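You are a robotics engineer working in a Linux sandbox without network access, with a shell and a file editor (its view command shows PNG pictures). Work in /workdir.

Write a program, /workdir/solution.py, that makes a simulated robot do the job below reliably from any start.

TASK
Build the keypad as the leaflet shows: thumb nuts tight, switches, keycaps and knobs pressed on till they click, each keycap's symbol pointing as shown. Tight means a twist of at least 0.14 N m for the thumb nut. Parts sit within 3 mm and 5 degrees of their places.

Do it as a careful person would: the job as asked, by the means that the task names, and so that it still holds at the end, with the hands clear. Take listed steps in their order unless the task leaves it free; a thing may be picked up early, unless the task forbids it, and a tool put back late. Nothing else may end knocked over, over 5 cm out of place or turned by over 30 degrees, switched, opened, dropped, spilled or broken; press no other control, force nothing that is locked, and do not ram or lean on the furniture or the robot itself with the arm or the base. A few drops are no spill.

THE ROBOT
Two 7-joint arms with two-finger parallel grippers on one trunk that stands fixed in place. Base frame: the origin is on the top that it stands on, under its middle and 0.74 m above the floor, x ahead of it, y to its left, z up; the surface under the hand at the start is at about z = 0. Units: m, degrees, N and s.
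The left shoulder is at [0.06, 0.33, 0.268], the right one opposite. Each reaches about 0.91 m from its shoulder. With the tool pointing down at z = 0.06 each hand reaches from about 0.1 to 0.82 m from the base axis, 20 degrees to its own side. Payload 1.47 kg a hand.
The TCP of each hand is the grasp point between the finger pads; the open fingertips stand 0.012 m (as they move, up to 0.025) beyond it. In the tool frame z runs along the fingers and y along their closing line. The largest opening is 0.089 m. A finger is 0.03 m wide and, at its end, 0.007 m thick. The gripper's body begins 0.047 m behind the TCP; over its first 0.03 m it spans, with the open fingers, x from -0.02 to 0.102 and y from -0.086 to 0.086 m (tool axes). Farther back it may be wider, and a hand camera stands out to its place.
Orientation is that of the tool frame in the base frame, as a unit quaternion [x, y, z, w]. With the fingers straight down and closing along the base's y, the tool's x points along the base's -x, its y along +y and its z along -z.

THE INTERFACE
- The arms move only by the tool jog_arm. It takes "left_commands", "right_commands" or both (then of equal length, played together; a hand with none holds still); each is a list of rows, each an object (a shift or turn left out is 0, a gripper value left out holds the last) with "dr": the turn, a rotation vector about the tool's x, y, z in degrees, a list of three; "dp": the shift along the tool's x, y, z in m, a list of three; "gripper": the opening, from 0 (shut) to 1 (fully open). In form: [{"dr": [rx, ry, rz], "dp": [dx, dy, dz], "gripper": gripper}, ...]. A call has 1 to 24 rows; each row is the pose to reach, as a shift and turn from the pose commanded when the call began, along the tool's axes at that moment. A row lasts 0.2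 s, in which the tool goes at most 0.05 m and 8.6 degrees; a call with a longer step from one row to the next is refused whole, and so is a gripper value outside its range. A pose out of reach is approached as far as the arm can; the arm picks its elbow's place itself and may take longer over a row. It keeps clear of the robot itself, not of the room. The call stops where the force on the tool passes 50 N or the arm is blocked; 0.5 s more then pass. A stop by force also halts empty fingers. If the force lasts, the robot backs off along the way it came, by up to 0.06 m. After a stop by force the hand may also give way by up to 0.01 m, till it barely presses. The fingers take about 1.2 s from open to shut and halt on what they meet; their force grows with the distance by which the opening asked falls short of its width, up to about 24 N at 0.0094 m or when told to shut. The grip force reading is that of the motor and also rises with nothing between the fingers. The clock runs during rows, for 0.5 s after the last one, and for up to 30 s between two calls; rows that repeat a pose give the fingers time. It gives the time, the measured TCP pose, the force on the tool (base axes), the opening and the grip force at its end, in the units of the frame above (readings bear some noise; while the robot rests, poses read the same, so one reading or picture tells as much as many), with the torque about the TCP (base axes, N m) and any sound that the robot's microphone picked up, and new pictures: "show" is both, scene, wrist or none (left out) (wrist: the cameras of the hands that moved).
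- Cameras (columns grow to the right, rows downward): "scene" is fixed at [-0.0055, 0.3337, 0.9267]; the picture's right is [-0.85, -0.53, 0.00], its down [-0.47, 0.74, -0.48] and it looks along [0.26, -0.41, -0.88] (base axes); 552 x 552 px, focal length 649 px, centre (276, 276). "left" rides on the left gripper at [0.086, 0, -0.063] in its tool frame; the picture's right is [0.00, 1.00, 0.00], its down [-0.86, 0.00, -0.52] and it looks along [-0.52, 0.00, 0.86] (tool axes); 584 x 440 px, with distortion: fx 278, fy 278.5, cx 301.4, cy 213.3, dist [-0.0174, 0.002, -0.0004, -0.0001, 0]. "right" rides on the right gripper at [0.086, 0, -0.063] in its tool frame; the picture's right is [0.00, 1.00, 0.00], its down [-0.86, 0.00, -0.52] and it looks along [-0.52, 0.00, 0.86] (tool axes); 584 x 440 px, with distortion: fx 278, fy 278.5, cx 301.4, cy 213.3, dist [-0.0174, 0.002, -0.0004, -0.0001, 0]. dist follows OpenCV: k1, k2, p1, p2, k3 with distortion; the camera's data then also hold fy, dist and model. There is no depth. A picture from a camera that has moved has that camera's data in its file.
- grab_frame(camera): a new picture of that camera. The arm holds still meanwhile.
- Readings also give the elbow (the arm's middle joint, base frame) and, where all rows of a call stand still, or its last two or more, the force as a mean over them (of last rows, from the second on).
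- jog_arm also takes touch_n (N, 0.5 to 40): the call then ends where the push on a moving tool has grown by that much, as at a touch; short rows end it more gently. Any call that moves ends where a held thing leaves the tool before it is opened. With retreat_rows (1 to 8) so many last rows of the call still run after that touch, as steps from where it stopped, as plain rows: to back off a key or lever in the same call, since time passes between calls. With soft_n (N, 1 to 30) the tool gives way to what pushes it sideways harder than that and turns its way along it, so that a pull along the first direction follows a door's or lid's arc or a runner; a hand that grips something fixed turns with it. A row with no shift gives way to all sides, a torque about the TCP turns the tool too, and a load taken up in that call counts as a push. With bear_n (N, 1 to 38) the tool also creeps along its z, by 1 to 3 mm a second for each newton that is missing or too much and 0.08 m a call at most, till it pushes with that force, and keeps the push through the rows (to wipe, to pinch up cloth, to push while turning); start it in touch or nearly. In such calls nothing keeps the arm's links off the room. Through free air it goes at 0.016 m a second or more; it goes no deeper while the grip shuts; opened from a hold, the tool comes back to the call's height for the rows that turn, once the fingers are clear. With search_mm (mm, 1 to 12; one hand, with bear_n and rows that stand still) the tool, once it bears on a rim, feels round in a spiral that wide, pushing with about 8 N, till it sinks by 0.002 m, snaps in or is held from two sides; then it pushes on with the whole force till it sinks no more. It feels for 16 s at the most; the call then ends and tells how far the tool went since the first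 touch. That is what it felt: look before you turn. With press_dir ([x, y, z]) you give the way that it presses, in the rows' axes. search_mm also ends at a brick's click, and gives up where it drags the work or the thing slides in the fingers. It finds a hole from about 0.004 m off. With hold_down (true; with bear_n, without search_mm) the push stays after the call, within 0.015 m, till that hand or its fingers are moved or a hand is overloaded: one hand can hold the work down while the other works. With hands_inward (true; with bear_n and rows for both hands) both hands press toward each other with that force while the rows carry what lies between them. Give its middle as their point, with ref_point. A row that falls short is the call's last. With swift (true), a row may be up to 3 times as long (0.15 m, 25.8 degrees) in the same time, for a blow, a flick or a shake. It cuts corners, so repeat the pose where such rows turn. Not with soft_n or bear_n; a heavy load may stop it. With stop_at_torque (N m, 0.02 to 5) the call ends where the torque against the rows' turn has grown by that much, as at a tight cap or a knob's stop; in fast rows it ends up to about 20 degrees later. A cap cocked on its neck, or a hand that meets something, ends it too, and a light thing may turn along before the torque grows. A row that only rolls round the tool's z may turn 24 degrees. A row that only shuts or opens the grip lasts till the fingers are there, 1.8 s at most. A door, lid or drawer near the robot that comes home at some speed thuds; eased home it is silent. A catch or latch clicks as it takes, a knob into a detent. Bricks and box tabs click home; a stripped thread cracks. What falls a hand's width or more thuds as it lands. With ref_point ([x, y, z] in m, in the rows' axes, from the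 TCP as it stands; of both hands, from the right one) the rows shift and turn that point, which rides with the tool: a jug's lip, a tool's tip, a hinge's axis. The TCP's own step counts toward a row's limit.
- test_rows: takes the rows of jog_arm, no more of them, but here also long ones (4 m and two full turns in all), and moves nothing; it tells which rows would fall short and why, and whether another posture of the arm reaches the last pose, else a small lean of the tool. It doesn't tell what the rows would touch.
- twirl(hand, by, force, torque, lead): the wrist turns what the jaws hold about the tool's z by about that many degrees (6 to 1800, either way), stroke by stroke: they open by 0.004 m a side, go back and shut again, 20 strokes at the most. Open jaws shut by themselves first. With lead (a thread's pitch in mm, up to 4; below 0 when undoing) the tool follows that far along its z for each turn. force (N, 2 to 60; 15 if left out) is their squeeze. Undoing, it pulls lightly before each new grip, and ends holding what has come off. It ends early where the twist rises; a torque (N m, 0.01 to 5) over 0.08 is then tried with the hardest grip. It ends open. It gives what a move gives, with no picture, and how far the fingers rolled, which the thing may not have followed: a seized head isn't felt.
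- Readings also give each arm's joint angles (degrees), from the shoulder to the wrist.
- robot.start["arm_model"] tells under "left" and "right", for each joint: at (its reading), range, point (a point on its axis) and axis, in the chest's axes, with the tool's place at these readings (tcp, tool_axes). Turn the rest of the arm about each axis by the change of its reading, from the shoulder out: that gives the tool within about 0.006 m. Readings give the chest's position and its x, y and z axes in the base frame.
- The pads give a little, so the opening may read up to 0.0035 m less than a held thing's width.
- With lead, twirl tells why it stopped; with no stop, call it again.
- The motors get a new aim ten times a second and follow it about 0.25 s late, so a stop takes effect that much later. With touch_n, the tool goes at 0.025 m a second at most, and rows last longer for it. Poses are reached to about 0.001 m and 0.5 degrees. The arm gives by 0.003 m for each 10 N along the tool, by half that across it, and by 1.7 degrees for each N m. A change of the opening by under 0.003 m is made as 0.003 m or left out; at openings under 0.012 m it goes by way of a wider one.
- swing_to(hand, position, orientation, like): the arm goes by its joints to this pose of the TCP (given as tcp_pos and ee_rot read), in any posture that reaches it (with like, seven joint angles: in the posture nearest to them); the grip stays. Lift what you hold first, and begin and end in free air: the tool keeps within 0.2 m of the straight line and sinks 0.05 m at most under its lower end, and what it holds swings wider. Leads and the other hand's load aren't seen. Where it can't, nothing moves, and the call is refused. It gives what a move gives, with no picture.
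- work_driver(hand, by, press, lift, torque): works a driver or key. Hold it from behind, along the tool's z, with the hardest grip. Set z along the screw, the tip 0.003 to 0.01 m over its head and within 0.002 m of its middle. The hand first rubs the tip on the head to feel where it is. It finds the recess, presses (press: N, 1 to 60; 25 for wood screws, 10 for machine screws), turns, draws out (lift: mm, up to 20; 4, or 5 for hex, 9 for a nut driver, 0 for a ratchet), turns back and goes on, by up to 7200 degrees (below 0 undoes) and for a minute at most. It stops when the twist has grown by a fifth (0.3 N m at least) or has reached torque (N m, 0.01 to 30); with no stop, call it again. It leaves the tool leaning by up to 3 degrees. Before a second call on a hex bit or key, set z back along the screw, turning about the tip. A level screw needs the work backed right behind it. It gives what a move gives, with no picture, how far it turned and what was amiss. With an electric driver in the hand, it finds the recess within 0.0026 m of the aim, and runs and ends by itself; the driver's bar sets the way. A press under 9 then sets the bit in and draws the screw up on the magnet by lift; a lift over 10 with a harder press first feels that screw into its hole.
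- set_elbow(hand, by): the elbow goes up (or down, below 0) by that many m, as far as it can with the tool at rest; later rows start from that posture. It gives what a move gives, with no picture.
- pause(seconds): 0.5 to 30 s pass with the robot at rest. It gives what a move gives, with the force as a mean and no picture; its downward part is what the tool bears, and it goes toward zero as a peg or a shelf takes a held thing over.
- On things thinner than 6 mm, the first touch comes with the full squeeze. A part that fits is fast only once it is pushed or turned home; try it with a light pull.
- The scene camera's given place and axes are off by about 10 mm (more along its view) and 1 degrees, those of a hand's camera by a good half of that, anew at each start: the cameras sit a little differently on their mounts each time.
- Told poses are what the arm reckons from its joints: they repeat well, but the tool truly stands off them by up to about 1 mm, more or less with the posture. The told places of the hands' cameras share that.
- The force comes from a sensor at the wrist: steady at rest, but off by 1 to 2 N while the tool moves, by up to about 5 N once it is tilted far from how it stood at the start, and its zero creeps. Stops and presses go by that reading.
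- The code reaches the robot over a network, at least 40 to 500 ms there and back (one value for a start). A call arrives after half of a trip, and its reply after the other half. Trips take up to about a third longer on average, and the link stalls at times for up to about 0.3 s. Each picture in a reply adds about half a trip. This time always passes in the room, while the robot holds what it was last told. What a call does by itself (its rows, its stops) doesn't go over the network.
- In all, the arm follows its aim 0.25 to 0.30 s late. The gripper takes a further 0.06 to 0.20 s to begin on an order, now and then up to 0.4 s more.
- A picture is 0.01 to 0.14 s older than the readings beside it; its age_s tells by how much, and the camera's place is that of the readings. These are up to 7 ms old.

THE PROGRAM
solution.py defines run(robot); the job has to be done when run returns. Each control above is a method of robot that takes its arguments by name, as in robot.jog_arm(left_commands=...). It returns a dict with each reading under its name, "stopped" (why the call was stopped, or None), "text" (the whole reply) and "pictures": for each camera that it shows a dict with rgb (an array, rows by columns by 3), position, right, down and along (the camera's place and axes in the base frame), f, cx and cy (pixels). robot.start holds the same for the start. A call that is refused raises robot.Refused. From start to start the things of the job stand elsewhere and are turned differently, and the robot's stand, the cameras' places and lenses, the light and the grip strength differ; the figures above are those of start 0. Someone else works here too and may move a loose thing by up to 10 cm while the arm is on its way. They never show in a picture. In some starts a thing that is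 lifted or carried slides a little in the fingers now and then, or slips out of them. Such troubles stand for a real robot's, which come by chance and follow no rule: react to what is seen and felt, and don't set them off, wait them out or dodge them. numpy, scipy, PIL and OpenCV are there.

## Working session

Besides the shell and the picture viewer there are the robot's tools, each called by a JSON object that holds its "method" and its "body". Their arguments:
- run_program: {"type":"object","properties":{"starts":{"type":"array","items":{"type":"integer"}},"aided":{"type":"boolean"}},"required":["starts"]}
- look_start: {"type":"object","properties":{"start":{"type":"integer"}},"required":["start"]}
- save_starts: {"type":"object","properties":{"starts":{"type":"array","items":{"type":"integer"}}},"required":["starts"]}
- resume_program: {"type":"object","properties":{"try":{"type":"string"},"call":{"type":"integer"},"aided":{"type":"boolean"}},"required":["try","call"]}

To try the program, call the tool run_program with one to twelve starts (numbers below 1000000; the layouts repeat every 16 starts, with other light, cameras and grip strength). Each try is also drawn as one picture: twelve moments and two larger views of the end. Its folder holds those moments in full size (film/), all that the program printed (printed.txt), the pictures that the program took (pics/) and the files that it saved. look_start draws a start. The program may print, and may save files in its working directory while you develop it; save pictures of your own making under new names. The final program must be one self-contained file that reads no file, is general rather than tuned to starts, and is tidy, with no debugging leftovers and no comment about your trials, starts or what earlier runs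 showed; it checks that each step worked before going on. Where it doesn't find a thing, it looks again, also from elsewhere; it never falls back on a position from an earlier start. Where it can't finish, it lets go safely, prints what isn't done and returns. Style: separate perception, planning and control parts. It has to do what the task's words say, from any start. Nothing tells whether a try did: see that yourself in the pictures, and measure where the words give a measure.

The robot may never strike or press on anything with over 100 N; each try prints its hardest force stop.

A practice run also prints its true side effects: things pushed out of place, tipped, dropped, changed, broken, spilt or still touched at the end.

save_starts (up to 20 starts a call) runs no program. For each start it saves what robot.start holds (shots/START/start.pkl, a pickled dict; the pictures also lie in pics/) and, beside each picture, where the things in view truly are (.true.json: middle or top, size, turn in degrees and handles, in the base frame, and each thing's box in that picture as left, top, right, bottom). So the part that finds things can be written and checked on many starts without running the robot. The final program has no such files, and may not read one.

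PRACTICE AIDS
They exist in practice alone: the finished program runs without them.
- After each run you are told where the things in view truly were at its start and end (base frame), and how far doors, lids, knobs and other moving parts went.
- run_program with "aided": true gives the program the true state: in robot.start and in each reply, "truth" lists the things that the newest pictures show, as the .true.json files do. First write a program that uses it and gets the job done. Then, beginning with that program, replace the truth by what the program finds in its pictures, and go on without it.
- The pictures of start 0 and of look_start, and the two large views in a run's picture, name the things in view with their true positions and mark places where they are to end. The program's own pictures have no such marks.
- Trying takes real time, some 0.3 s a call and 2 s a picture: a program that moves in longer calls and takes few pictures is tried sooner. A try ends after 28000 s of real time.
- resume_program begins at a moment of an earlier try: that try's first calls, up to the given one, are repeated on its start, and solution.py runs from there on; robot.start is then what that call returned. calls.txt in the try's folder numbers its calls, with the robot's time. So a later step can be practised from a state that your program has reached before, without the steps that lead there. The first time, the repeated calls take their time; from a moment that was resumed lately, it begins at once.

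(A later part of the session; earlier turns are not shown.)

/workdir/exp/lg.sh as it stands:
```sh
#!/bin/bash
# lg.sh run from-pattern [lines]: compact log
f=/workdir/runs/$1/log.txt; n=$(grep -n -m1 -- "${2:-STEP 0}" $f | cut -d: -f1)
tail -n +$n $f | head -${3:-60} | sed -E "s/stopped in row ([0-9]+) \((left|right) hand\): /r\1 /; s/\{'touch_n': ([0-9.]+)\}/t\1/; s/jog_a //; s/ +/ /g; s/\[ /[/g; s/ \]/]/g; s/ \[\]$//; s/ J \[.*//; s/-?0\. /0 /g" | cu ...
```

```bash
cd /workdir && cut -d']' -f2- runs/035_start14/log.txt | sed "s/'//g" | cut -c1-170
```

```text
 STEP 0 step None call 0
    swing r {} z 199.8 F [0.2, -0.1, -0.2] w 88.8  []
 az 20 rel 0 z 0.028 [(12, 126 body), (24, 99 J4 (1 is at the shoulder)), (34, 99 body)]
 az 20 rel 0 z 0.06 [(12, 108 body), (24, 106 body), (34, 109 body)]
 az 20 rel 0 z 0.09 [(12, 105 body), (24, 106 body), (34, 109 body)]
 az 20 rel 30 z 0.028 [(12, 130 J4 (1 is at the shoulder)), (24, 106 J4 (1 is at the shoulder)), (34, 105 body)]
 az 20 rel 30 z 0.06 [(12, 111 body), (24, 114 body), (34, 116 body)]
 az 20 rel 30 z 0.09 [(12, 110 body), (24, 114 body), (34, 116 body)]
 az 20 rel -30 z 0.028 [(12, 130 J4 (1 is at the shoulder)), (24, 108 J4 (1 is at the shoulder)), (34, 108 body)]
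 az 20 rel -30 z 0.06 [(12, 112 J2, 4 (1 is at the shoulder)), (24, 115 body), (34, 118 body)]
 az 20 rel -30 z 0.09 [(12, 129 body), (24, 115 body), (34, 118 body)]
 az 20 rel 60 z 0.028 [(12, 159 body), (24, 114 body), (34, 111 body)]
 az 20 rel 60 z 0.06 [(12, 122 J2, 4 (1 is at the shoulder)), (24, 115 body), (34, 116 body)]
 az 20 rel 60 z 0.09 [(12, 114 body), (24, 115 body), (34, 116 body)]
 az 20 rel -60 z 0.028 [(12, 150 body), (24, 129 body), (34, 115 body)]
 az 20 rel -60 z 0.06 [(12, 129 J2, 4 (1 is at the shoulder)), (24, 118 body), (34, 116 body)]
 az 20 rel -60 z 0.09 [(12, 120 body), (24, 116 body), (34, 116 body)]
 az 20 rel 90 z 0.028 [(12, 170 J4 (1 is at the shoulder)), (24, 159 body), (34, 145 body)]
 az 20 rel 90 z 0.06 [(12, 151 J2, 4 (1 is at the shoulder)), (24, 135 body), (34, 134 body)]
 az 20 rel 90 z 0.09 [(12, 136 body), (24, 135 body), (34, 131 body)]
 az 20 rel -90 z 0.028 [(12, 170 J4 (1 is at the shoulder)), (24, 150 body), (34, 149 body)]
 az 20 rel -90 z 0.06 [(12, 157 J2, 4 (1 is at the shoulder)), (24, 138 body), (34, 139 body)]
 az 20 rel -90 z 0.09 [(12, 141 J2, 4 (1 is at the shoulder)), (24, 138 body), (34, 136 body)]
 openings [(0.0, 99 body), (0.02, 99 body), (0.032, 99 body), (0.06, 99 body), (0.088, 99 body)]
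    swing r {} z 200.0 F [0.2, 0.2, -0.3] w 31.6  []
 az 20 rel 15 z 0.028 [(-24, 136 body), (-36, 119 body), (-48, 103 body), (-60, 109 body), (-70, 115 body)]
 az 20 rel 15 z 0.06 [(-24, 134 body), (-36, 113 body), (-48, 115 body), (-60, 115 body), (-70, 115 body)]
 az 20 rel 15 z 0.09 [(-24, 133 body), (-36, 113 body), (-48, 119 body), (-60, 114 body), (-70, 111 body)]
 az 20 rel 30 z 0.028 [(-24, 131 body), (-36, 111 body), (-48, 108 body), (-60, 114 body), (-70, 119 body)]
 az 20 rel 30 z 0.06 [(-24, 129 body), (-36, 117 body), (-48, 119 body), (-60, 119 body), (-70, 119 body)]
 az 20 rel 30 z 0.09 [(-24, 126 body), (-36, 117 body), (-48, 119 body), (-60, 117 body), (-70, 116 body)]
 az 20 rel 45 z 0.028 [(-24, 119 J4 (1 is at the shoulder)), (-36, 110 body), (-48, 111 body), (-60, 115 body), (-70, 120 body)]
 az 20 rel 45 z 0.06 [(-24, 116 body), (-36, 119 body), (-48, 120 body), (-60, 120 body), (-70, 120 body)]
 az 20 rel 45 z 0.09 [(-24, 116 body), (-36, 119 body), (-48, 120 body), (-60, 119 body), (-70, 117 body)]
 az 20 rel 60 z 0.028 [(-24, 119 J4, 7 (1 is at the shoulder)), (-36, 110 body), (-48, 111 body), (-60, 114 body), (-70, 117 body)]
 az 20 rel 60 z 0.06 [(-24, 126 J4 (1 is at the shoulder)), (-36, 116 body), (-48, 117 body), (-60, 117 body), (-70, 117 body)]
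 az 20 rel 60 z 0.09 [(-24, 115 body), (-36, 116 body), (-48, 117 body), (-60, 117 body), (-70, 117 body)]
 az 20 rel 90 z 0.028 [(-24, 160 body), (-36, 149 body), (-48, 140 body), (-60, 136 body), (-70, 134 body)]
 az 20 rel 90 z 0.06 [(-24, 135 body), (-36, 148 body), (-48, 137 body), (-60, 136 body), (-70, 134 body)]
 az 20 rel 90 z 0.09 [(-24, 135 body), (-36, 134 body), (-48, 126 body), (-60, 122 body), (-70, 117 body)]
    swing r {} z 199.9 F [0.0, 0.8, -0.1] w 31.6  []
 az 70 rel 0 z 0.028 [(12, 128 body), (24, 100 J4 (1 is at the shoulder)), (34, 88 body)]
 az 70 rel 0 z 0.06 [(12, 105 J2, 4 (1 is at the shoulder)), (24, 96 body), (34, 100 body)]
 az 70 rel 0 z 0.09 [(12, 105 body), (24, 98 body), (34, 100 body)]
 az 70 rel 30 z 0.028 [(12, 130 J4 (1 is at the shoulder)), (24, 90 body), (34, 90 body)]
 az 70 rel 30 z 0.06 [(12, 109 J2, 4 (1 is at the shoulder)), (24, 100 J4 (1 is at the shoulder)), (34, 104 body)]
 az 70 rel 30 z 0.09 [(12, 105 body), (24, 101 body), (34, 104 body)]
 az 70 rel -30 z 0.028 [(12, 132 body), (24, 106 J4 (1 is at the shoulder)), (34, 96 body)]
 az 70 rel -30 z 0.06 [(12, 111 J2, 4 (1 is at the shoulder)), (24, 104 body), (34, 106 body)]
 az 70 rel -30 z 0.09 [(12, 108 body), (24, 104 body), (34, 106 body)]
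 az 70 rel 60 z 0.028 [(12, 160 body), (24, 109 body), (34, early body)]
 az 70 rel 60 z 0.06 [(12, 125 J2, 4 (1 is at the shoulder)), (24, 104 body), (34, 105 body)]
 az 70 rel 60 z 0.09 [(12, 112 J4 (1 is at the shoulder)), (24, 106 body), (34, 105 body)]
 az 70 rel -60 z 0.028 [(12, 150 J4 (1 is at the shoulder)), (24, 130 body), (34, 111 body)]
 az 70 rel -60 z 0.06 [(12, 130 J2, 4 (1 is at the shoulder)), (24, 119 body), (34, 105 body)]
 az 70 rel -60 z 0.09 [(12, 112 J2, 4 (1 is at the shoulder)), (24, 105 body), (34, 105 body)]
 az 70 rel 90 z 0.028 [(12, 170 J4 (1 is at the shoulder)), (24, 160 body), (34, 129 body)]
 az 70 rel 90 z 0.06 [(12, 156 J4 (1 is at the shoulder)), (24, 129 body), (34, 127 body)]
 az 70 rel 90 z 0.09 [(12, 131 J2, 4 (1 is at the shoulder)), (24, 129 body), (34, 128 body)]
 az 70 rel -90 z 0.028 [(12, 178 body), (24, 144 body), (34, 140 body)]
 az 70 rel -90 z 0.06 [(12, 158 J2, 4 (1 is at the shoulder)), (24, 131 J2, 4 (1 is at the shoulder)), (34, 138 body)]
 az 70 rel -90 z 0.09 [(12, 142 J2, 4 (1 is at the shoulder)), (24, 129 body), (34, 129 body)]
 openings [(0.0, 88 body), (0.02, 88 body), (0.032, 88 body), (0.06, 88 body), (0.088, 88 body)]
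    swing r {} z 199.6 F [0.0, -0.3, -0.3] w 31.6  []
 az 70 rel 15 z 0.028 [(-24, 127 body), (-36, 119 body), (-48, 86 body), (-60, 91 body), (-70, 99 body)]
 az 70 rel 15 z 0.06 [(-24, 134 body), (-36, 109 body), (-48, 100 body), (-60, 100 body), (-70, 99 body)]
 az 70 rel 15 z 0.09 [(-24, 133 body), (-36, 110 body), (-48, 100 body), (-60, 99 body), (-70, 96 body)]
 az 70 rel 30 z 0.028 [(-24, 124 body), (-36, 103 body), (-48, 96 J7 (1 is at the shoulder)), (-60, 97 body), (-70, 129 body)]
 az 70 rel 30 z 0.06 [(-24, 128 body), (-36, 108 body), (-48, 105 body), (-60, 105 body), (-70, 105 body)]
 az 70 rel 30 z 0.09 [(-24, 128 body), (-36, 109 body), (-48, 105 body), (-60, 105 J7 (1 is at the shoulder)), (-70, 102 body)]
 az 70 rel 45 z 0.028 [(-24, 118 J4 (1 is at the shoulder)), (-36, 99 body), (-48, 96 body), (-60, 191 body), (-70, 221 body)]
 az 70 rel 45 z 0.06 [(-24, 112 J4 (1 is at the shoulder)), (-36, 106 body), (-48, 108 body), (-60, 176 body), (-70, 198 body)]
 az 70 rel 45 z 0.09 [(-24, 112 body), (-36, 106 body), (-48, 107 body), (-60, 164 body), (-70, 189 body)]
 az 70 rel 60 z 0.028 [(-24, 118 J4, 7 (1 is at the shoulder)), (-36, 100 body), (-48, early body), (-60, early body), (-70, early body)]
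 az 70 rel 60 z 0.06 [(-24, 110 J4, 7 (1 is at the shoulder)), (-36, 105 body), (-48, early body), (-60, early body), (-70, early body)]
 az 70 rel 60 z 0.09 [(-24, 110 body), (-36, 105 body), (-48, 219 body), (-60, early body), (-70, early body)]
 az 70 rel 90 z 0.028 [(-24, 159 body), (-36, 126 body), (-48, early body), (-60, early body), (-70, early body)]
 az 70 rel 90 z 0.06 [(-24, 128 J4, 7 (1 is at the shoulder)), (-36, 126 body), (-48, early body), (-60, early body), (-70, early body)]
 az 70 rel 90 z 0.09 [(-24, 128 body), (-36, 129 body), (-48, early body), (-60, early body), (-70, early body)]
 END real 151 cpu 4
```

```bash
cd /workdir && exp/lg.sh 033_start8 "STEP 1" 45 190 | grep -v "short r\|short l"
```

```text
[54 73s v15] STEP 1 lay_in ('weight', 0, 0) call 54
[55 73s v15] CHOOSE weight [202.87 194.56 1.32 97.83] right fit cost 3.4 head -82 wrist 204 tilt 0 open 40 spin 180 span 0.454
[59 113s v16] closer weight True sup 0.86 d [-0.38 0.46 -1.32 0 0 0.25] z -0.0 col 1.00 true d[0.53 -0.13 1.1] yaw -82.0 tilt 0
[62 116s v17] closer weight True sup 0.77 d [-0.03 0.23 -0.01 0 0 -0.01] z -0.0 col 1.00 true d[0.75 -0.06 1.12] yaw -82.0 tilt 0
[63 120s v17] r t4 z 29.1 F [0.1, 0.2, -0.1] w 39.6
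[65 121s v18] inhand weight rest sup 0.67 d(tool) [0.25 -0.13 -0.] [0 0 0.09] true d[0.58 -0.34 1.12] yaw -82.0 tilt 0
[70 127s v19] inhand weight air sup 0.88 d(tool) [0.02 0 -0.4] [0.31 -0.4 0.05] true d[-0.14 -0.09 0.92] yaw -96.0 tilt 0
[70 127s v19] track True sup 0.88 d [0.13 0.17 -1.15 0.14] z 0.1
[71 130s v19] r t2 z 48.9 F [0.1, 0.2, -1.8] w 26.0 part [-0.12 0.18 19.88 0 0 179.98] ['r6 touch']
[73 133s v19] r t2 z 48.7 F [-0.2, 0.6, -0.3] w 26.0 part [0.89 1.18 19.68 0 0 179.98] ['r4 touch']
[75 136s v19] r t2 z 48.8 F [0.0, 0.1, -1.9] w 26.0 part [0.16 -0.6 19.78 0 0 179.98] ['r4 touch']
[77 139s v19] r t2 z 49.3 F [0.1, 0.2, -1.9] w 26.0 part [-0.3 1.07 20.28 0 0 179.98] ['r4 touch']
[79 142s v19] r t2 z 48.5 F [1.0, -0.4, -0.8] w 26.0 part [-0.38 -0.68 19.5 0.08 0.08 179.89] ['r4 touch']
[81 145s v19] r t2 z 49.1 F [0.1, 0.1, -2.0] w 26.0 part [-0.34 0.36 20.08 0 0 179.98] ['r4 touch']
[83 148s v19] r t2 z 48.6 F [0.5, 0.0, -0.4] w 26.0 part [0.33 -1.38 19.58 0 0 179.98] ['r4 touch']
[85 151s v19] r t2 z 48.8 F [0.0, 0.2, -1.9] w 26.0 part [-1.65 -0.67 19.78 0 0 179.98] ['r4 touch']
[87 154s v19] r t2 z 48.6 F [0.5, -0.1, -0.3] w 26.0 part [-0.5 -2.16 19.58 0 0 179.98] ['r4 touch']
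[89 157s v19] r t2 z 48.6 F [0.1, 0.5, -0.4] w 26.0 part [1.14 0.7 19.58 0 0 179.98] ['r4 touch']
[91 160s v19] r t2 z 48.3 F [-0.1, 0.0, -0.4] w 26.0 part [1.03 -1.32 19.28 0 0 179.98] ['r4 touch']
[93 163s v19] r t2 z 48.2 F [0.1, 0.3, -2.0] w 26.0 part [-2.08 -0.31 19.18 0 0 179.98] ['r5 touch']
[95 166s v19] r t2 z 48.7 F [0.2, 0.3, -1.9] w 26.0 part [-1.67 0.84 19.72 -0.01 0.16 179.98] ['r4 touch']
[97 169s v19] r t2 z 48.5 F [0.1, 0.5, -2.0] w 26.0 part [1.39 -0.68 19.52 -0.01 0.16 179.98] ['r5 touch']
[99 172s v19] r t2 z 48.4 F [0.2, -0.1, -0.4] w 26.0 part [-0.59 -2.27 19.38 0 0 179.98] ['r4 touch']
[101 175s v19] r t2 z 48.4 F [0.2, 0.0, -0.5] w 26.0 part [-2.68 -1.37 19.38 0 0 179.98] ['r4 touch']
[103 178s v19] r t2 z 48.5 F [0.6, 0.1, -0.4] w 26.0 part [0.33 -2.49 19.48 0 0 179.98] ['r4 touch']
[105 181s v19] r t2 z 48.5 F [0.1, 0.0, -1.9] w 26.0 part [-2. -0.1 19.48 0 0 179.98] ['r5 touch']
[107 184s v19] r t2 z 48.7 F [0.7, -0.1, -0.3] w 26.0 part [-1.68 -2.38 19.68 0 0 179.98] ['r4 touch']
[108 185s v19] SETBACK the weight doesn't find its way in
[113 196s v19] r t2 z 28.5 F [0.3, 0.5, -0.3] w 26.0 part [-106.38 -82.35 -0.52 -0.16 -0.02 -174.76] ['r8 touch']
[115 198s v19] SET DOWN weight [180.17 98.45 0 0 0 89.84] 
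[167 270s v35] inspect weight none
[167 270s v35] SURVEY 2 cpu 42 views 16 mem 416 case [252.08 -15.91 0.38 -95.16] missing {'plate': 1} odd [('board', array([433.92, -78.3 , 17.3 , 0 , 0 , -89.74]))]
[170 305s v35] swing l {} z 220.1 F [0.1, 0.0, 0.1] w 88.8
[171 305s v35] CHOOSE weight [179.91 98.26 0.67 -89.93] left fit cost 0.0 head 90 wrist 153 tilt 0 open 40 spin 0 span 0.185
[175 314s v36] closer weight True sup 0.62 d [-0.23 0.33 -0.68 0 0 0.37] z -0.0 col 0.85 true d[-0.24 -0.49 1.11] yaw -90.0 tilt 0
[178 318s v37] closer weight True sup 0.73 d [-0.17 0.08 0 0 0 -0.34] z -0.0 col 0.89 true d[-0.32 -0.67 1.11] yaw -90.0 tilt 0
[179 321s v37] l t4 z 28.8 F [0.1, 0.1, 0.1] w 40.5
[181 322s v38] inhand weight rest sup 0.73 d(tool) [-0.16 0.41 0.] [0 0 -0.1] true d[0.61 -0.9 1.11] yaw -90.0 tilt 0
[186 328s v39] inhand weight air sup 0.71 d(tool) [0 -0.01 0.01] [-1.03 -0.46 -0.5] true d[0.23 -0.06 1.02] yaw -95.0 tilt 0
[186 328s v39] track True sup 0.85 d [-0.22 0.25 -0.02 -0.38] z 0.4
[187 331s v39] l t2 z 49.1 F [0.1, 0.0, -1.3] w 26.0 part [-0.01 -0.39 19.73 -0.08 -0.08 -0.06] ['r5 touch']
[189 334s v39] l t2 z 49.2 F [0.0, 0.2, -1.5] w 26.0 part [0.04 -1.55 19.83 0.01 -0.16 -0.06] ['r4 touch']
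[191 337s v39] l t2 z 49.0 F [0.0, 0.3, -0.1] w 26.0 part [-0.29 0.83 19.63 0.01 -0.16 -0.06] ['r4 touch']
[193 340s v39] l t2 z 45.3 F [0.1, -0.1, -1.4] w 26.0 part [0.14 -0.88 15.93 -0.08 -0.08 -0.06] ['r5 touch']
[199 349s v39] l t3 z 43.9 F [-0.2, 0.0, 1.0] w 0.0 ['r8 touch']
```

```bash
cd /workdir && exp/lg.sh 033_start5 "STEP 0" 62 190 | grep -v "short r\|short l"
```

```text
[0 0s v-1] STEP 0 place_case None call 0
[54 65s v15] SURVEY 1 cpu 46 views 16 mem 406 case [140.89 105.57 0.18 62.76] missing {} odd [('board', array([425.19, 236.4 , 11.3 , -6.25, 0.25, 120.18])), ('plate', array([436.34, -104.73
[58 101s v15] CHOOSE case [140.89 105.57 0.18 62.76] left move cost 4.9 head 63 wrist 133 tilt 0 open 76 spin 0 span 0.163
[62 107s v16] closer case True sup 0.90 d [-0.47 0.7 -0.12 0 0 -0.12] z 0.1 col 0.89 true d[-0.05 0.53 0.34] yaw 63.0 tilt 0
[65 110s v17] closer case True sup 0.89 d [0.13 0.17 0.07 0 0 0.] z 0.1 col 0.88 true d[0.04 0.34 0.27] yaw 63.0 tilt 0
[66 113s v17] l t4 z 25.6 F [0.4, -0.2, 0.1] w 75.9
[68 115s v18] inhand case rest sup 0.90 d(tool) [0.13 -0.01 -0.29] [-0.11 0.02 0.04] true d[-0.13 0.58 -0.03] yaw 63.0 tilt 0
[73 127s v18] l t2 z 26.2 F [0.2, -0.6, -4.9] w 62.2 part [38.89 -65.74 0.69 0.27 0.27 -62.57] ['r8 touch']
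[75 130s v18] SET DOWN case [216.32 110.02 0 0 0 0.07] 
[127 194s v34] SURVEY 2 cpu 33 views 16 mem 410 case [217.31 109.94 0.56 0.16] missing {} odd [('board', array([425.24, 237.01, 10.3 , -6.03, -0.29, 119.98])), ('plate', array([437.27, -104.
[127 194s v34] STEP 1 lay_in ('weight', 0, 0) call 127
[131 230s v34] CHOOSE weight [265.09 214.35 0.32 65.55] left fit cost 0.5 head -114 wrist 275 tilt 0 open 40 spin 0 span 0.160
[135 239s v35] closer weight True sup 0.80 d [-1.07 0.21 -0.33 0 0 -0.62] z -0.0 col 1.00 true d[0.55 0.54 1.1] yaw -115.0 tilt 0
[138 242s v36] closer weight True sup 0.75 d [0.02 0.23 -0.03 0 0 0.04] z -0.0 col 1.00 true d[0.75 0.42 1.13] yaw -115.0 tilt 0
[139 244s v36] l t4 z 29.3 F [0.0, -0.3, 0.2] w 40.0
[141 246s v37] inhand weight rest sup 0.84 d(tool) [-0.59 -0.23 -0.] [0 0 0.01] true d[0.68 0.96 1.13] yaw -115.0 tilt 0
[146 252s v38] inhand weight air sup 0.85 d(tool) [0.01 0.02 1.42] [0.67 -0.3 0.04] true d[1.1 -0.21 0.15] yaw -180.0 tilt 0
[146 252s v38] track True sup 0.88 d [-0.41 -0.4 0.03 -0.01] z 0.6
[147 255s v38] l t2 z 50.7 F [0.1, -0.3, -1.5] w 25.9 part [0.1 -0.43 19.66 -0.01 -0.04 0.04] ['r5 touch']
[149 258s v38] l t2 z 50.5 F [0.1, -0.2, -1.3] w 25.9 part [-0.1 -0.27 19.46 0.1 -0.04 0.04] ['r4 touch']
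[151 260s v38] l t2 z 50.5 F [0.5, -0.4, -1.6] w 25.9 part [0.1 0.57 19.46 -0.01 -0.04 0.04] ['r4 touch']
[153 263s v38] l t2 z 50.5 F [0.2, -0.1, -1.6] w 25.9 part [0.69 -1.43 19.46 -0.01 -0.04 0.04] ['r4 touch']
[155 266s v38] l t2 z 50.3 F [0.2, -1.3, -0.4] w 25.9 part [0.5 0.97 19.26 -0.01 -0.04 0.04] ['r4 touch']
[157 268s v38] l t2 z 50.3 F [-0.1, 0.0, 0.2] w 25.9 part [1.49 -1.03 19.26 -0.01 -0.04 0.04] ['r5 touch']
[159 271s v38] l t2 z 50.1 F [0.7, -0.3, 0.5] w 25.9 part [0.7 1.27 19.06 -0.01 -0.04 0.04] ['r4 touch']
[161 274s v38] l t2 z 50.5 F [0.4, -0.4, -0.9] w 25.9 part [2.2 0.76 19.46 -0.01 -0.04 0.04] ['r4 touch']
[163 277s v38] l t2 z 50.2 F [0.0, -0.6, 0.1] w 25.9 part [1.3 1.07 19.16 -0.01 -0.04 0.04] ['r4 touch']
[165 280s v38] l t2 z 49.5 F [0.2, -0.3, -1.4] w 25.9 part [-1. 0.03 18.46 0.1 -0.04 0.04] ['r4 touch']
[167 282s v38] l t2 z 50.1 F [0.9, -0.5, 0.0] w 25.9 part [-1.01 -1.13 19.06 -0.01 -0.04 0.04] ['r4 touch']
[169 285s v38] l t2 z 50.1 F [0.1, -0.6, -1.5] w 25.9 part [-1.2 0.87 19.06 -0.01 -0.04 0.04] ['r4 touch']
[171 288s v38] l t2 z 50.0 F [0.1, -0.2, -1.5] w 25.9 part [-1.3 -0.07 18.96 0.1 -0.04 0.04] ['r4 touch']
[173 290s v38] l t2 z 50.9 F [0.3, -0.1, -1.6] w 25.9 part [-0.81 -1.83 19.86 -0.01 -0.04 0.04] ['r4 touch']
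[175 293s v38] l t2 z 50.3 F [0.1, -0.1, -1.5] w 25.9 part [-0.6 1.77 19.26 -0.01 -0.04 0.04] ['r5 touch']
[177 296s v38] l t2 z 50.3 F [0.0, -0.3, -1.3] w 25.9 part [0.49 -1.83 19.26 -0.01 -0.04 0.04] ['r5 touch']
[179 299s v38] l t2 z 50.3 F [0.2, -0.4, -1.3] w 25.9 part [-2.51 -0.76 19.26 0.1 -0.04 0.04] ['r4 touch']
[181 302s v38] l t2 z 49.3 F [0.2, -0.5, -1.4] w 25.9 part [-2.4 0.88 18.26 -0.01 -0.04 0.04] ['r5 touch']
[183 304s v38] l t2 z 50.4 F [-0.2, -0.1, -1.7] w 25.9 part [-1.31 -1.87 19.36 0.1 -0.04 0.04] ['r4 touch']
[184 305s v38] SETBACK the weight doesn't find its way in
[187 311s v38] l {} z 59.4 F [-0.1, -0.2, -0.1] w 0.0 part [95.52 108.12 28.36 0.02 0.37 29.94] ['r5 the held thing left the tool']
[187 311s v38] SETBACK the weight slipped out of the fingers
[240 376s v54] inspect weight none
[240 376s v54] SURVEY 3 cpu 30 views 16 mem 410 case [217.33 110.29 0.58 0.32] missing {} odd [('board', array([425.51, 236.53, 10.25, -6.09, -0.31, 120.07])), ('plate', array([436.25, -104.
[244 411s v54] CHOOSE weight [309.36 221.45 0.91 -167.29] left fit cost 0.5 head -167 wrist 216 tilt 0 open 40 spin 180 span 0.196
[248 416s v55] closer weight False sup 0.08 d [0 0 0 0 0 0.] z 0.9 col 0.00 true d[-36.36 68.55 0.19] yaw -177.0 tilt 0
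[248 416s v55] SETBACK the weight isn't where it was
[301 481s v71] inspect weight none
[301 481s v71] SURVEY 4 cpu 31 views 16 mem 410 case [217.59 110.04 0.33 0.23] missing {} odd [('board', array([425.73, 236.74, 9.43, -5.78, -0.2 , 119.89])), ('plate', array([436.3 , -104.5
[305 517s v71] CHOOSE weight [273.35 291.02 -0.57 -177.36] left fit cost 1.4 head -177 wrist 192 tilt 0 open 40 spin 180 span 0.156
[309 522s v72] closer weight True sup 0.91 d [0.02 0.63 0.58 0 0 -0.] z 0.0 col 1.00 true d[-0.36 -0.39 1.09] yaw -177.0 tilt 0
[312 525s v73] closer weight True sup 0.89 d [0.08 -0.02 0.02 0 0 -0.12] z 0.0 col 1.00 true d[-0.28 -0.41 1.07] yaw -177.0 tilt 0
[313 528s v73] l t4 z 29.5 F [0.0, -0.2, -0.3] w 39.6
[315 529s v74] inhand weight rest sup 0.70 d(tool) [-0.06 0 -0.] [0 0 -0.12] true d[-0.32 0.63 1.13] yaw -178.0 tilt 0
[320 536s v75] inhand weight air sup 0.94 d(tool) [0 -0.02 -0.33] [-0.51 -0.58 0.16] true d[0.11 -0.26 0.81] yaw -180.0 tilt 0
[320 536s v75] track True sup 0.83 d [-0.83 -0.07 -0.1 0.11] z 0.2
[321 538s v75] l t2 z 45.0 F [-0.2, -0.2, -0.6] w 25.9 part [-0.16 -0.45 15.22 0 0.11 180.] ['r7 touch']
[327 547s v75] l t3 z 44.1 F [0.1, -0.4, 0.1] w 0.0 ['r8 touch']
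[327 547s v75] top 19.4
[328 548s v75] STEP 2 lay_in ('board', 0, 0) call 328
[329 548s v75] CHOOSE board [425.73 236.74 9.43 119.89] left fit cost 0.1 head 120 wrist 128 tilt 6 open 52 spin 0 span 0.268
[333 554s v76] closer board True sup 0.93 d [0.01 0.06 0.6 0.37 0.09 0.29] z 10.0 col 0.63 true d[0.32 0.26 0.93] yaw 120.0 tilt 6
[336 557s v77] closer board True sup 0.91 d [-0.15 0.14 0.03 0.2 0.02 0.03] z 10.1 col 0.65 true d[0.33 0.43 0.88] yaw 120.0 tilt 6
[337 560s v77] l t4 z 38.4 F [0.0, -0.3, -0.3] w 52.2
```

```bash
cd /workdir && sed -n 166,262p runs/033_start8/log.txt | sed -E "s/stopped in row ([0-9]+) \((left|right) hand\): /r\1 /; s/\{'touch_n': ([0-9.]+)\}/t\1/; s/jog_a //; s/ +/ /g; s/\[ /[/g; s/ \]/]/g; s/ \[\]$//; s/ J \[.*//; s/-?0\. /0 /g" | cut -c1-175 | grep -v "short r\|short l"
```

```text
[519 1164s v110] r {} z 53.6 F [0.6, 0.5, 14.4] w 13.6 part [-23.36 17.55 21.45 0.54 0.59 89.86] ['heard: snap']
[520 1165s v110] r {} z 53.7 F [0.1, 0.4, 0.0] w 13.6 part [-23.26 17.52 21.54 0.16 0.01 89.86]
[520 1165s v110] PRESSED 22 True
[523 1168s v111] track True sup 0.75 d [0.42 -0.77 -0.05 -0.02] z 0.2
[523 1168s v111] inspect switch [-0.25 -0.28 -0.25 0 0 -0.59] sup 0.65 col 0.83 true d[0.79 -0.18 -0.46] yaw 85.0 tilt 0
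[523 1168s v111] STEP 10 click_on ('switch', 4, 18) call 523
[524 1168s v111] CHOOSE switch [145.04 -70.17 0.01 78.48] right fit cost 0.0 head -102 wrist 187 tilt 0 open 28 spin 180 span 0.198
[528 1178s v112] closer switch True sup 0.76 d [0.6 0.88 0 0 0 0.75] z 0.0 col 0.88 true d[0.7 -0.6 0.49] yaw 79.0 tilt 0
[531 1181s v113] closer switch True sup 0.53 d [-0.24 -0.3 0 0 0 -0.02] z 0.0 col 0.85 true d[0.45 -0.3 0.49] yaw 79.0 tilt 0
[532 1185s v113] r t4 z 31.8 F [-0.2, 0.1, -0.5] w 28.3
[534 1186s v114] inhand switch rest sup 0.57 d(tool) [-0.27 -0.06 0.] [0 0 -0.13] true d[0.15 0.03 0.49] yaw 79.0 tilt 1
[539 1192s v115] inhand switch air sup 0.72 d(tool) [0 0 0.06] [0.02 1.67 0.71] true d[0.05 0.5 0.25] yaw 85.0 tilt 1
[539 1192s v115] track True sup 0.67 d [-0.4 0.4 -0.26 0.03] z -0.0
[540 1195s v115] r t3 z 57.7 F [-0.3, -0.3, -0.1] w 13.6 part [3.78 18.4 25.75 0.08 -0.08 -179.98] ['r6 touch']
[542 1198s v115] r t3 z 58.3 F [-0.2, -0.1, -0.5] w 13.6 part [3.43 19.07 26.35 0.08 -0.08 -179.98] ['r5 touch']
[544 1202s v115] r t3 z 56.8 F [-0.3, -0.2, -0.1] w 13.6 part [4.16 17.53 24.85 0.08 -0.08 -179.98] ['r5 touch']
[546 1205s v115] r t3 z 57.7 F [-0.7, -0.1, -0.4] w 13.6 part [3.92 18.46 25.75 0.01 -0.16 -179.98] ['r5 touch']
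[548 1208s v115] r t3 z 58.1 F [-0.1, 0.0, -0.2] w 13.6 part [2.94 17.73 26.15 0.08 -0.08 -179.98] ['r4 touch']
[550 1211s v115] r t3 z 57.9 F [-0.3, 0.0, -0.7] w 13.6 part [3.65 17.58 25.95 0.08 -0.08 -179.98] ['r4 touch']
[552 1214s v115] r t3 z 56.8 F [-0.6, -0.1, -0.5] w 13.6 part [4.57 17.92 24.85 0.01 -0.16 -179.98] ['r5 touch']
[554 1217s v115] r t3 z 57.2 F [-0.4, -0.1, -0.6] w 13.6 part [3.87 17.4 25.25 0.08 -0.08 -179.98] ['r5 touch']
[556 1220s v115] r t3 z 58.3 F [-0.4, 0.0, -0.5] w 13.6 part [2.12 19.16 26.35 0.08 -0.08 -179.98] ['r4 touch']
[558 1223s v115] r t3 z 58.2 F [-0.4, -0.2, -0.4] w 13.6 part [2.22 19.07 26.25 0.08 -0.08 -179.98] ['r4 touch']
[560 1226s v115] r t3 z 58.1 F [-0.5, -0.1, -0.2] w 13.6 part [2.35 17.51 26.15 -0.41 0.06 -179.98] ['r4 touch']
[562 1229s v115] r t3 z 57.5 F [-0.6, -0.2, -0.5] w 13.6 part [3.89 18.44 25.56 -0.41 0.23 -179.98] ['r5 touch']
[564 1232s v115] r t3 z 57.2 F [-0.6, -0.3, -0.3] w 13.6 part [3.83 18.55 25.25 0.16 0.01 -179.82] ['r5 touch']
[566 1235s v115] r t3 z 58.1 F [-0.3, -0.1, -0.4] w 13.6 part [2.25 18.22 26.15 0.16 0.01 -179.82] ['r5 touch']
[568 1238s v115] r t3 z 57.5 F [-0.4, -0.6, 0.1] w 13.6 part [3.56 16.92 25.55 0.16 0.01 -179.82] ['r5 touch']
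[570 1242s v115] r t3 z 56.8 F [-0.3, 0.0, -0.9] w 13.6 part [4.16 18.18 24.85 0.16 0.01 -179.82] ['r5 touch']
[572 1245s v115] r t3 z 58.0 F [-0.2, -0.3, -0.3] w 13.6 part [2.19 16.6 26.05 0.16 0.01 -179.82] ['r4 touch']
[574 1248s v115] r t3 z 56.4 F [-0.8, -0.1, -0.5] w 13.6 part [4.28 17.89 24.45 0 0 -179.98] ['r5 touch']
[576 1251s v115] r t3 z 56.9 F [-0.9, 0.0, -0.5] w 13.6 part [4.78 17.94 24.95 0 0 -179.82] ['r5 touch']
[577 1252s v115] SETBACK the switch doesn't find its way in
[582 1262s v115] r t2 z 31.5 F [-0.4, 0.0, -0.3] w 13.6 part [58.15 78.61 -0.45 -0.07 0.25 169.69] ['r9 touch']
[584 1265s v115] SET DOWN switch [324.41 -81.68 0 0 0 74.89] 
[636 1339s v131] track True sup 0.70 d [0.08 -0.02 -0.45 -0.25] z -0.5
[636 1339s v131] inspect switch [0.2 -0.07 -4.71 0 0 -0.12] sup 0.52 col 0.00 true d[2.6 27.97 4.7] yaw 85.0 tilt 0
[636 1339s v131] SURVEY 5 cpu 22 views 16 mem 416 case [250.91 -17.2 -0.49 -95.05] missing {} odd
[640 1370s v131] l t3 z 51.0 F [-0.2, -0.4, 1.4] w 0.0 ['r14 touch']
[640 1370s v131] top 27.0
[641 1371s v131] l {} z 50.9 F [-1.3, 1.2, 6.0] w 0.0
[642 1373s v131] l {} z 50.9 F [-0.8, 0.5, 11.5] w 0.0
[643 1374s v131] l {} z 50.9 F [-1.2, 0.2, 15.4] w 0.0
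[644 1376s v131] l {} z 50.8 F [-1.7, 2.5, 22.5] w 0.0
[645 1377s v131] l {} z 50.8 F [-1.9, 2.0, 26.4] w 0.0
[646 1379s v131] l {} z 50.7 F [-2.9, 2.3, 32.8] w 0.0
[647 1380s v131] l {} z 50.7 F [-1.9, 2.1, 34.5] w 0.0
[648 1382s v131] l {} z 50.7 F [-1.6, 0.4, 35.4] w 0.0
[649 1384s v131] l {} z 50.7 F [-2.2, 1.6, 38.1] w 0.0
[650 1385s v131] l {} z 50.9 F [0.3, -0.3, 1.6] w 0.0
[650 1385s v131] PRESSED 34 False
[653 1388s v132] track True sup 0.70 d [0.31 0.1 0.3 -0.03] z -0.2
[653 1388s v132] inspect switch none
[653 1388s v132] SETBACK the switch isn't in its place
[706 1466s v148] track True sup 0.71 d [0.27 -0.34 -0.11 0.16] z -0.3
[706 1466s v148] inspect switch [-0.01 0.07 -5.09 0 0 -0.2] sup 0.57 col 0.00 true d[2.72 28.28 4.89] yaw 85.0 tilt 0
[715 1494s v151] ROUND switch True views [149, 150, 151] sup 0.64 col 0.82 from [324.37 -81.46 7.49] to [324.32 -81.09 7.53] tilt 0 true d[-0.32 -0.91 0.47] yaw 75.0 tilt 0
[715 1494s v151] SURVEY 6 cpu 25 views 16 mem 416 case [250.62 -17.76 -0.3 -94.93] missing {} odd
[719 1510s v151] r t3 z 51.1 F [-0.1, -0.5, -0.1] w 0.0 ['r13 touch']
[719 1510s v151] top 26.9
[720 1511s v151] r {} z 51.1 F [-0.4, -0.5, 3.3] w 0.0
[721 1513s v151] r {} z 51.0 F [-2.1, -1.9, 10.2] w 0.0
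[722 1514s v151] r {} z 51.0 F [-0.8, -3.1, 13.9] w 0.0
[723 1516s v151] r {} z 50.9 F [-1.2, -2.4, 19.4] w 0.0
[724 1518s v151] r {} z 50.9 F [-1.6, -2.4, 23.3] w 0.0
[725 1519s v151] r {} z 50.8 F [-2.7, -3.4, 29.9] w 0.0
[726 1521s v151] r {} z 50.8 F [-2.4, -2.3, 31.3] w 0.0
[727 1522s v151] r {} z 50.8 F [-2.0, -0.3, 34.2] w 0.0
[728 1524s v151] r {} z 50.8 F [-0.3, -0.6, 0.4] w 0.0
[728 1524s v151] PRESSED 34 False
[731 1527s v152] track True sup 0.67 d [-0.28 0.06 0.18 0.16] z -0.1
[731 1527s v152] inspect switch none
[731 1527s v152] SETBACK the switch isn't in its place
[784 1601s v168] track True sup 0.72 d [0 -0.09 -0.39 -0.21] z -0.5
[784 1601s v168] inspect switch none
[794 1635s v171] ROUND switch True views [169, 170, 171] sup 0.57 col 0.73 from [251.09 303.22 7.5] to [250.82 303.5 7.41] tilt 0 true d[0.18 0.5 0.59] yaw -80.0 tilt 0
[794 1635s v171] SURVEY 7 cpu 24 views 16 mem 416 case [250.61 -17.48 -0.51 -94.98] missing {} odd
[795 1635s v171] CHOOSE switch [399.45 196.48 0.01 15.43] left fit cost 0.0 head -75 wrist 307 tilt 0 open 28 spin 90 span 0.289
[800 1654s v172] closer switch True sup 0.57 d [0.37 0.16 -0.01 0 0 -0.03] z 0.0 col 0.83 true d[0.23 0.27 0.5] yaw -76.0 tilt 0
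[803 1657s v173] closer switch True sup 0.54 d [0.1 -0.1 0 0 0 -0.17] z 0.0 col 0.83 true d[0.1 0.34 0.49] yaw -76.0 tilt 0
[804 1660s v173] l t4 z 30.9 F [0.0, -0.4, 0.8] w 28.1
[806 1662s v174] inhand switch rest sup 0.63 d(tool) [-0.23 -0.18 0.] [0 0 -0.65] true d[0.31 -0.34 0.49] yaw -74.0 tilt 0
[811 1669s v175] inhand switch air sup 0.70 d(tool) [0 0 0.13] [-0.09 1.62 0.65] true d[0.35 0.37 0.43] yaw -94.0 tilt 0
[811 1669s v175] track True sup 0.66 d [0.05 -0.1 0.29 -0.12] z -0.2
[812 1672s v175] l t3 z 55.9 F [0.6, -0.5, 0.6] w 13.6 part [3.61 18.21 25.13 0.01 -0.16 90.16] ['r6 touch']
[814 1675s v175] l t3 z 56.7 F [0.0, -0.3, 1.3] w 13.6 part [3.81 18.72 25.93 0.15 0.33 90.07] ['r5 touch']
[816 1678s v175] l t3 z 55.6 F [0.6, -0.5, 0.6] w 13.6 part [3.86 18.02 24.83 0.15 0.17 90.07] ['r5 touch']
[818 1681s v175] l t3 z 57.9 F [-0.1, -0.3, 1.6] w 13.6 part [5.25 18.35 27.13 0.15 0.33 90.07] ['r4 touch']
[820 1684s v175] l t3 z 55.8 F [0.6, -0.6, 0.5] w 13.6 part [4.05 18.14 25.03 0.15 0.17 90.07] ['r5 touch']
[822 1687s v175] l t3 z 57.5 F [0.8, -0.9, 1.3] w 13.6 part [3.72 17.01 26.73 0.01 -0.16 90.16] ['r5 touch']
[824 1690s v175] l t3 z 57.8 F [0.2, -0.5, 1.1] w 13.6 part [5.05 17.83 27.03 0.01 -0.16 90.16] ['r4 touch']
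[826 1693s v175] l t3 z 57.7 F [0.2, -0.4, 1.2] w 13.6 part [4.75 16.7 26.93 0.01 -0.16 90.16] ['r4 touch']
[828 1696s v175] l t3 z 56.2 F [-0.3, -1.5, 0.1] w 13.6 part [3.39 18.29 25.43 -0.15 -0.33 90.16] ['r5 touch']
[830 1700s v175] l t3 z 54.3 F [-0.3, -0.2, 1.5] w 13.6 part [3.8 18.32 23.53 0.01 -0.16 90.16] ['r5 touch']
[831 1701s v175] l {} z 54.2 F [-1.9, -0.3, 5.4] w 13.6 part [3.99 18.34 23.43 0.01 -0.32 89.99]
[832 1703s v175] l {} z 54.1 F [-0.7, 0.9, 10.7] w 13.6 part [3.98 18.32 23.33 0.18 -0.48 90.16]
[833 1704s v175] l {} z 54.0 F [-2.4, 1.1, 15.1] w 13.6 part [3.96 18.28 23.23 0.08 -0.08 89.99]
```

```bash
cd /workdir && cat src/d_room.py
```

```text
# ==========================================================================
# Perception: what lies where
# ==========================================================================

@dataclass(eq=False)
class Part:
    """A doubtful part has been handled or has turned up in a new place, and may have toppled."""
    kind: str
    pose: np.ndarray
    doubtful: bool = False

    @property
    def name(self):
        return NAMES[self.kind]

    @property
    def shape(self):
        return SHAPES[self.kind]

    @property
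    def corners(self):
        return transform(self.pose, self.shape.corners)

    @property
    def middle(self):
        return self.pose @ self.shape.middle

    @property
    def toppled(self):
        return self.pose[2, 2] < np.cos(np.radians(45 if self.kind in LARGE else 20))

    @property
    def blockers(self):
        return [(solid, self.pose) for solid in self.shape.solids]

    def look_closer(self, views, blockers):
        """Fits the part afresh in one close view or two; tells whether the last one shows it."""
        if self.kind in LARGE:
            level = tilt_of(self.pose) < 0.01
            pose, rise = settle(self.pose) if level else (self.pose, 3)
            poses = [refine(self.shape, pose, views, play(5, rise, 3 * (not level), 5),
                            (10, 8, 6, 4, 3, 2, 1.5, 1.5), blockers)] * len(views)
        elif len(views) == 1 and tilt_of(self.pose) < 3 and not self.toppled:
            poses = [fit_upright(self.kind, self.pose, views, 8, blockers)[1]]
        else:
            freedom = play(3, 0.05, 0, 8 * (self.kind not in ROUND or self.toppled))
            poses = [refine(self.shape, search(self.shape, self.pose, [view], grid(2, 0.5), 1.0,
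                                               blockers)[0][1], [view], freedom, (2, 1.5, 1.5), blockers)
                     for view in views]
        marks = [support(self.shape, pose, [view], blockers) for pose, view in zip(poses, views)]
        seen = marks[-1] > max(0.36, 0.6 * marks[0])
        if seen:
            self.pose = make_pose(poses[0][:3, :3], np.mean([pose[:3, 3] for pose in poses], 0))
        return seen

    def look_round(self, views, blockers):
        """Finds how a small part lies, from views on several sides; tells whether they show it."""
        quality, self.pose = fit_tumbled(self.kind, self.middle[:3, 3], views, 8, blockers)
        if tilt_of(self.pose) < 3 and not self.toppled:
            level = flat_pose(*self.pose[:3, 3], yaw_of(self.pose))
            quality, self.pose = fit_upright(self.kind, level, views, 1, blockers)
        self.doubtful = False
        return quality > 0.42 and colour_share(self, views, blockers) > 0.4


def colour_share(part, views, blockers=()):
    """How much of a part's body shows its colour in the views, leaving glare out."""
    spread = np.linspace(-0.35, 0.35, 6)
    top = part.shape.solids[0].high[0, 2] if part.kind in LARGE else part.shape.size[2]
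    points = transform(part.pose, np.array(list(itertools.product(spread, spread, (0.3, 0.7))))
                       * (*part.shape.size[:2], top))
    values = []
    for view in views:
        pixels = view.project(points[view.sees(points, blockers)])
        pixels = pixels[sample(view.rgb, pixels).max(-1, initial=0) < 245]
        values += list(likeness(sample(tint_picture(view), pixels), part.kind) > 0.1)
    return np.mean(values) if values else 1.0


def see_in_hand(part, held, view, resting):
    """Fits a held part near a pose in the tool's frame: (support, pose in that frame)."""
    if part.kind in WIDE:
        freedom, reaches = play(5, 3, 5, 5), (8, 6, 4, 3, 2, 1.5, 1.5)
    else:
        yaw = 3 * (part.kind not in ROUND)
        freedom = play(2, 0, 0, yaw) if resting else play(0.03, 2, 1, yaw)
        reaches = (4, 3, 2, 1.5, 1.5)
    pose = refine(part.shape, view.tool @ held, [view], freedom, reaches)
    return support(part.shape, pose, [view]), invert(view.tool) @ pose


def calibrate(views):
    """Finds each camera's mount and colour cast from its views of the fingers and large parts."""
    for own in views.values():
        calibrate_on_fingers(own)
        own[0].lens.grey = find_grey(own)
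    parts, every = [], sum(views.values(), [])
    for kind in ("board", "plate", "case", "weight"):
        quality, pose = find_large(kind, every, [b for part in parts for b in part.blockers])
        if quality > 0.5:
            parts.append(Part(kind, pose))
    for own in views.values():
        calibrate_on_parts(own, [(part.shape, part.pose) for part in parts])


class Room:
    """What is known of the table: the keypad so far, the loose parts and the clutter."""

    def __init__(self):
        self.case, self.keypad, self.fitted = None, case_shape(), []
        self.loose, self.on_site = [], None
        self.clutter = np.zeros(MAP_SIZE, np.float32)
        self.failed_grasps, self.mirages = [], []

    def next_site(self, kind):
        return next((site for site in SITES if site.kind == kind and site not in self.fitted), None)

    def missing(self, kind):
        """How many parts of a kind are neither fitted nor known to lie anywhere."""
        known = self.fitted + self.loose + [part for part in (self.case, self.on_site) if part]
        return COUNTS[kind] - sum(thing.kind == kind for thing in known)

    def believable(self, kind, pose):
        """False for a place where close looks have twice found no such part."""
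        return sum(kind == sought and gap(pose, place) < 0.008 for sought, place in self.mirages) < 2

    def take_in(self, site):
        self.fitted.append(site)
        self.on_site = None
        self.keypad.add(SHAPES[site.kind], site.seat)

    def take_away(self, part):
        """Notes that a part is lifted; if it was propped up, the prop is still there."""
        if part in self.loose:
            self.loose.remove(part)
        prop = transform(part.pose, part.shape.solids[0].low)[:, 2].max()
        if part.kind in LARGE and prop > 5 * MM:
            area = cv2.fillConvexPoly(np.zeros(MAP_SIZE, np.float32),
                                      footprint(part.shape, part.pose), float(prop))
            self.clutter = np.maximum(self.clutter, cv2.dilate(area, disc(0.03)))

    def blockers(self, but=None):
        keypad = [] if self.case is None or but is self.case else self.keypad.solids
        others = [part for part in self.loose + [self.on_site] if part and part is not but]
        return ([(solid, self.case.pose) for solid in keypad]
                + [blocker for part in others for blocker in part.blockers])

    def blockers_near(self, part):
        middle, reach = part.middle[:3, 3], np.linalg.norm(part.shape.size) / 2 + 0.04
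        return [(solid, pose) for solid, pose in self.blockers(part)
                if solid.depth(transform(invert(pose), middle)) > -reach]

    def lying_on(self, part):
        """The loose parts that cover a part, wholly or partly."""
        def cells(body):
            mask = np.zeros(MAP_SIZE, np.uint8)
            return cv2.fillConvexPoly(mask, footprint(body.shape, body.pose), 1) > 0

        def height(body, points):
            if body.kind in SMALL:
                return body.middle[2, 3]
            origin, normal = body.pose[:3, 3], body.pose[:3, 2]
            return origin[2] - (points.mean(0) - origin[:2]) @ normal[:2] / normal[2]

        mine, covers = cells(part), []
        for other in self.loose:
            shared = MAP_POINTS[mine & cells(other)]
            if other is not part and len(shared) > 25 and (height(other, shared)
                                                           > height(part, shared) + 2 * MM):
                covers.append(other)
        return covers

    def track_keypad(self, views, guess=None, blockers=()):
        """Fits the keypad afresh near where it was; tells whether the views show it."""
        guess = self.case.pose if guess is None else guess
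        pose = refine(self.keypad, guess, views, play(5, 1, 0, 2), (8, 6, 4, 3, 2, 1.5, 1.5),
                      blockers, flat_pose(*guess[:2, 3], 0, yaw_of(guess)))
        seen = support(self.keypad, pose, views, blockers) > 0.36
        if seen:
            self.case.pose = pose
        return seen

    def find_keypad(self, views):
        """Finds the keypad again, wherever it has been moved, by the part that lies on top."""
        if self.track_keypad(best_views(views, self.keypad, self.case.pose, 5)):
            return True
        top = next((site.kind for site in (PLATE_SITE, BOARD_SITE) if site in self.fitted), "case")
        pose = find_large(top, views)[1]
        if pose is None:
            return False
        pose = flat_pose(*pose[:2, 3], 0, yaw_of(pose))
        return self.track_keypad(best_views(views, self.keypad, pose, 5), stripe_side(pose, views))

    def inspect(self, site, views):
        """The part that stands in or on a site, if the views show one."""
        shape, seat, others = SHAPES[site.kind], self.case.pose @ site.seat, []
        if site.kind in LARGE:
            pose = refine(shape, seat, views, play(3, 5, 3, 3), (6, 5, 4, 3, 2, 1.5, 1.5))
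        else:
            others = [blocker for other in self.fitted if other != site
                      for blocker in Part(other.kind, self.case.pose @ other.seat).blockers]
            rises = np.outer(np.arange(-1, site.rim - site.z + 1, 0.5), (0, 0, MM))
            pose = refine(shape, search(shape, seat, views, rises, 1.0, others)[0][1], views,
                          play(0.5, 2, 0, 3 * (site.kind not in ROUND)), (2, 1.5, 1.5), others)
        part = Part(site.kind, pose)
        coloured = site.kind in ROUND or colour_share(part, views, others) > 0.25
        return part if coloured and support(shape, pose, views, others) > 0.35 else None

    def add_large(self, kinds, views):
        for kind in filter(self.missing, kinds):
            quality, pose = find_large(kind, views, self.blockers(),
                                       functools.partial(self.believable, kind))
            if quality > 0.5 and kind == "case":
                self.case = Part(kind, stripe_side(pose, views))
            elif quality > 0.5:
                self.loose.append(Part(kind, pose))

    def read(self, views, site):
        """Takes stock of the table from views all over it, while work goes on at a site."""
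        known, self.loose, self.on_site = self.loose, [], None
        if self.fitted:
            self.find_keypad(views)
        else:
            self.case = None
            self.add_large(("board", "plate", "case"), views)
        if self.case and site:
            near = best_views(views, SHAPES[site.kind], self.case.pose @ site.seat, 4)
            self.on_site = self.inspect(site, near)
        self.add_large(("board", "plate") if self.fitted else ("weight",), views)
        for kind, pose in find_small(views, self.blockers()):
            if self.missing(kind) and self.believable(kind, pose):
                same = [part for part in known if part.kind == kind and not part.doubtful
                        and not part.toppled and gap(part.pose, pose) < 3 * MM]
                self.loose.append(Part(kind, pose, doubtful=bool(known) and not same))
        self.map_clutter(views)

    def map_clutter(self, views):
        self.clutter = np.float32(find_clutter(views, self.blockers()))

    def suspects(self, kind, views):
        """Where a small part may lie toppled, or on top of the keypad; the likeliest first."""
        parts = self.loose + [Part(site.kind, self.case.pose @ site.seat) for site in self.fitted]
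        free = np.ones(MAP_SIZE, bool)
        for part in parts + [self.on_site]:
            if part and part.kind in SMALL:
                free &= np.linalg.norm(MAP_POINTS - part.middle[:2, 3], axis=-1) > 0.011
        for middle, radius in ROBOT_FEET:
            free &= np.linalg.norm(MAP_POINTS - middle, axis=-1) > radius
        keypad = cv2.fillConvexPoly(np.zeros(MAP_SIZE, np.uint8),
                                    footprint(self.case.shape, self.case.pose), 1) > 0
        levels = [(0.008, free & ~keypad & (self.clutter < 0.05)), (0.035, free & keypad),
                  (0.048, keypad)]
        found = []
        for quality, pose in find_fallen(kind, views, self.blockers(), levels):
            part = Part(kind, pose, doubtful=True)
            quality *= colour_share(part, best_views(views, part.shape, pose, 4))
            if quality > 0.2 and self.believable(kind, part.middle):
                found.append((quality, part))
        return [part for _, part in sorted(found, key=by_score, reverse=True)]

    def has_room_for(self, part):
        """Whether a small part is missing, and no other one is known to be where it lies."""
        others = [Part(site.kind, self.case.pose @ site.seat) for site in self.fitted]
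        return self.missing(part.kind) > 0 and all(
            np.linalg.norm((part.middle - other.middle)[:3, 3]) > 0.011
            for other in others + self.loose + [self.on_site] if other and other.kind in SMALL)
```

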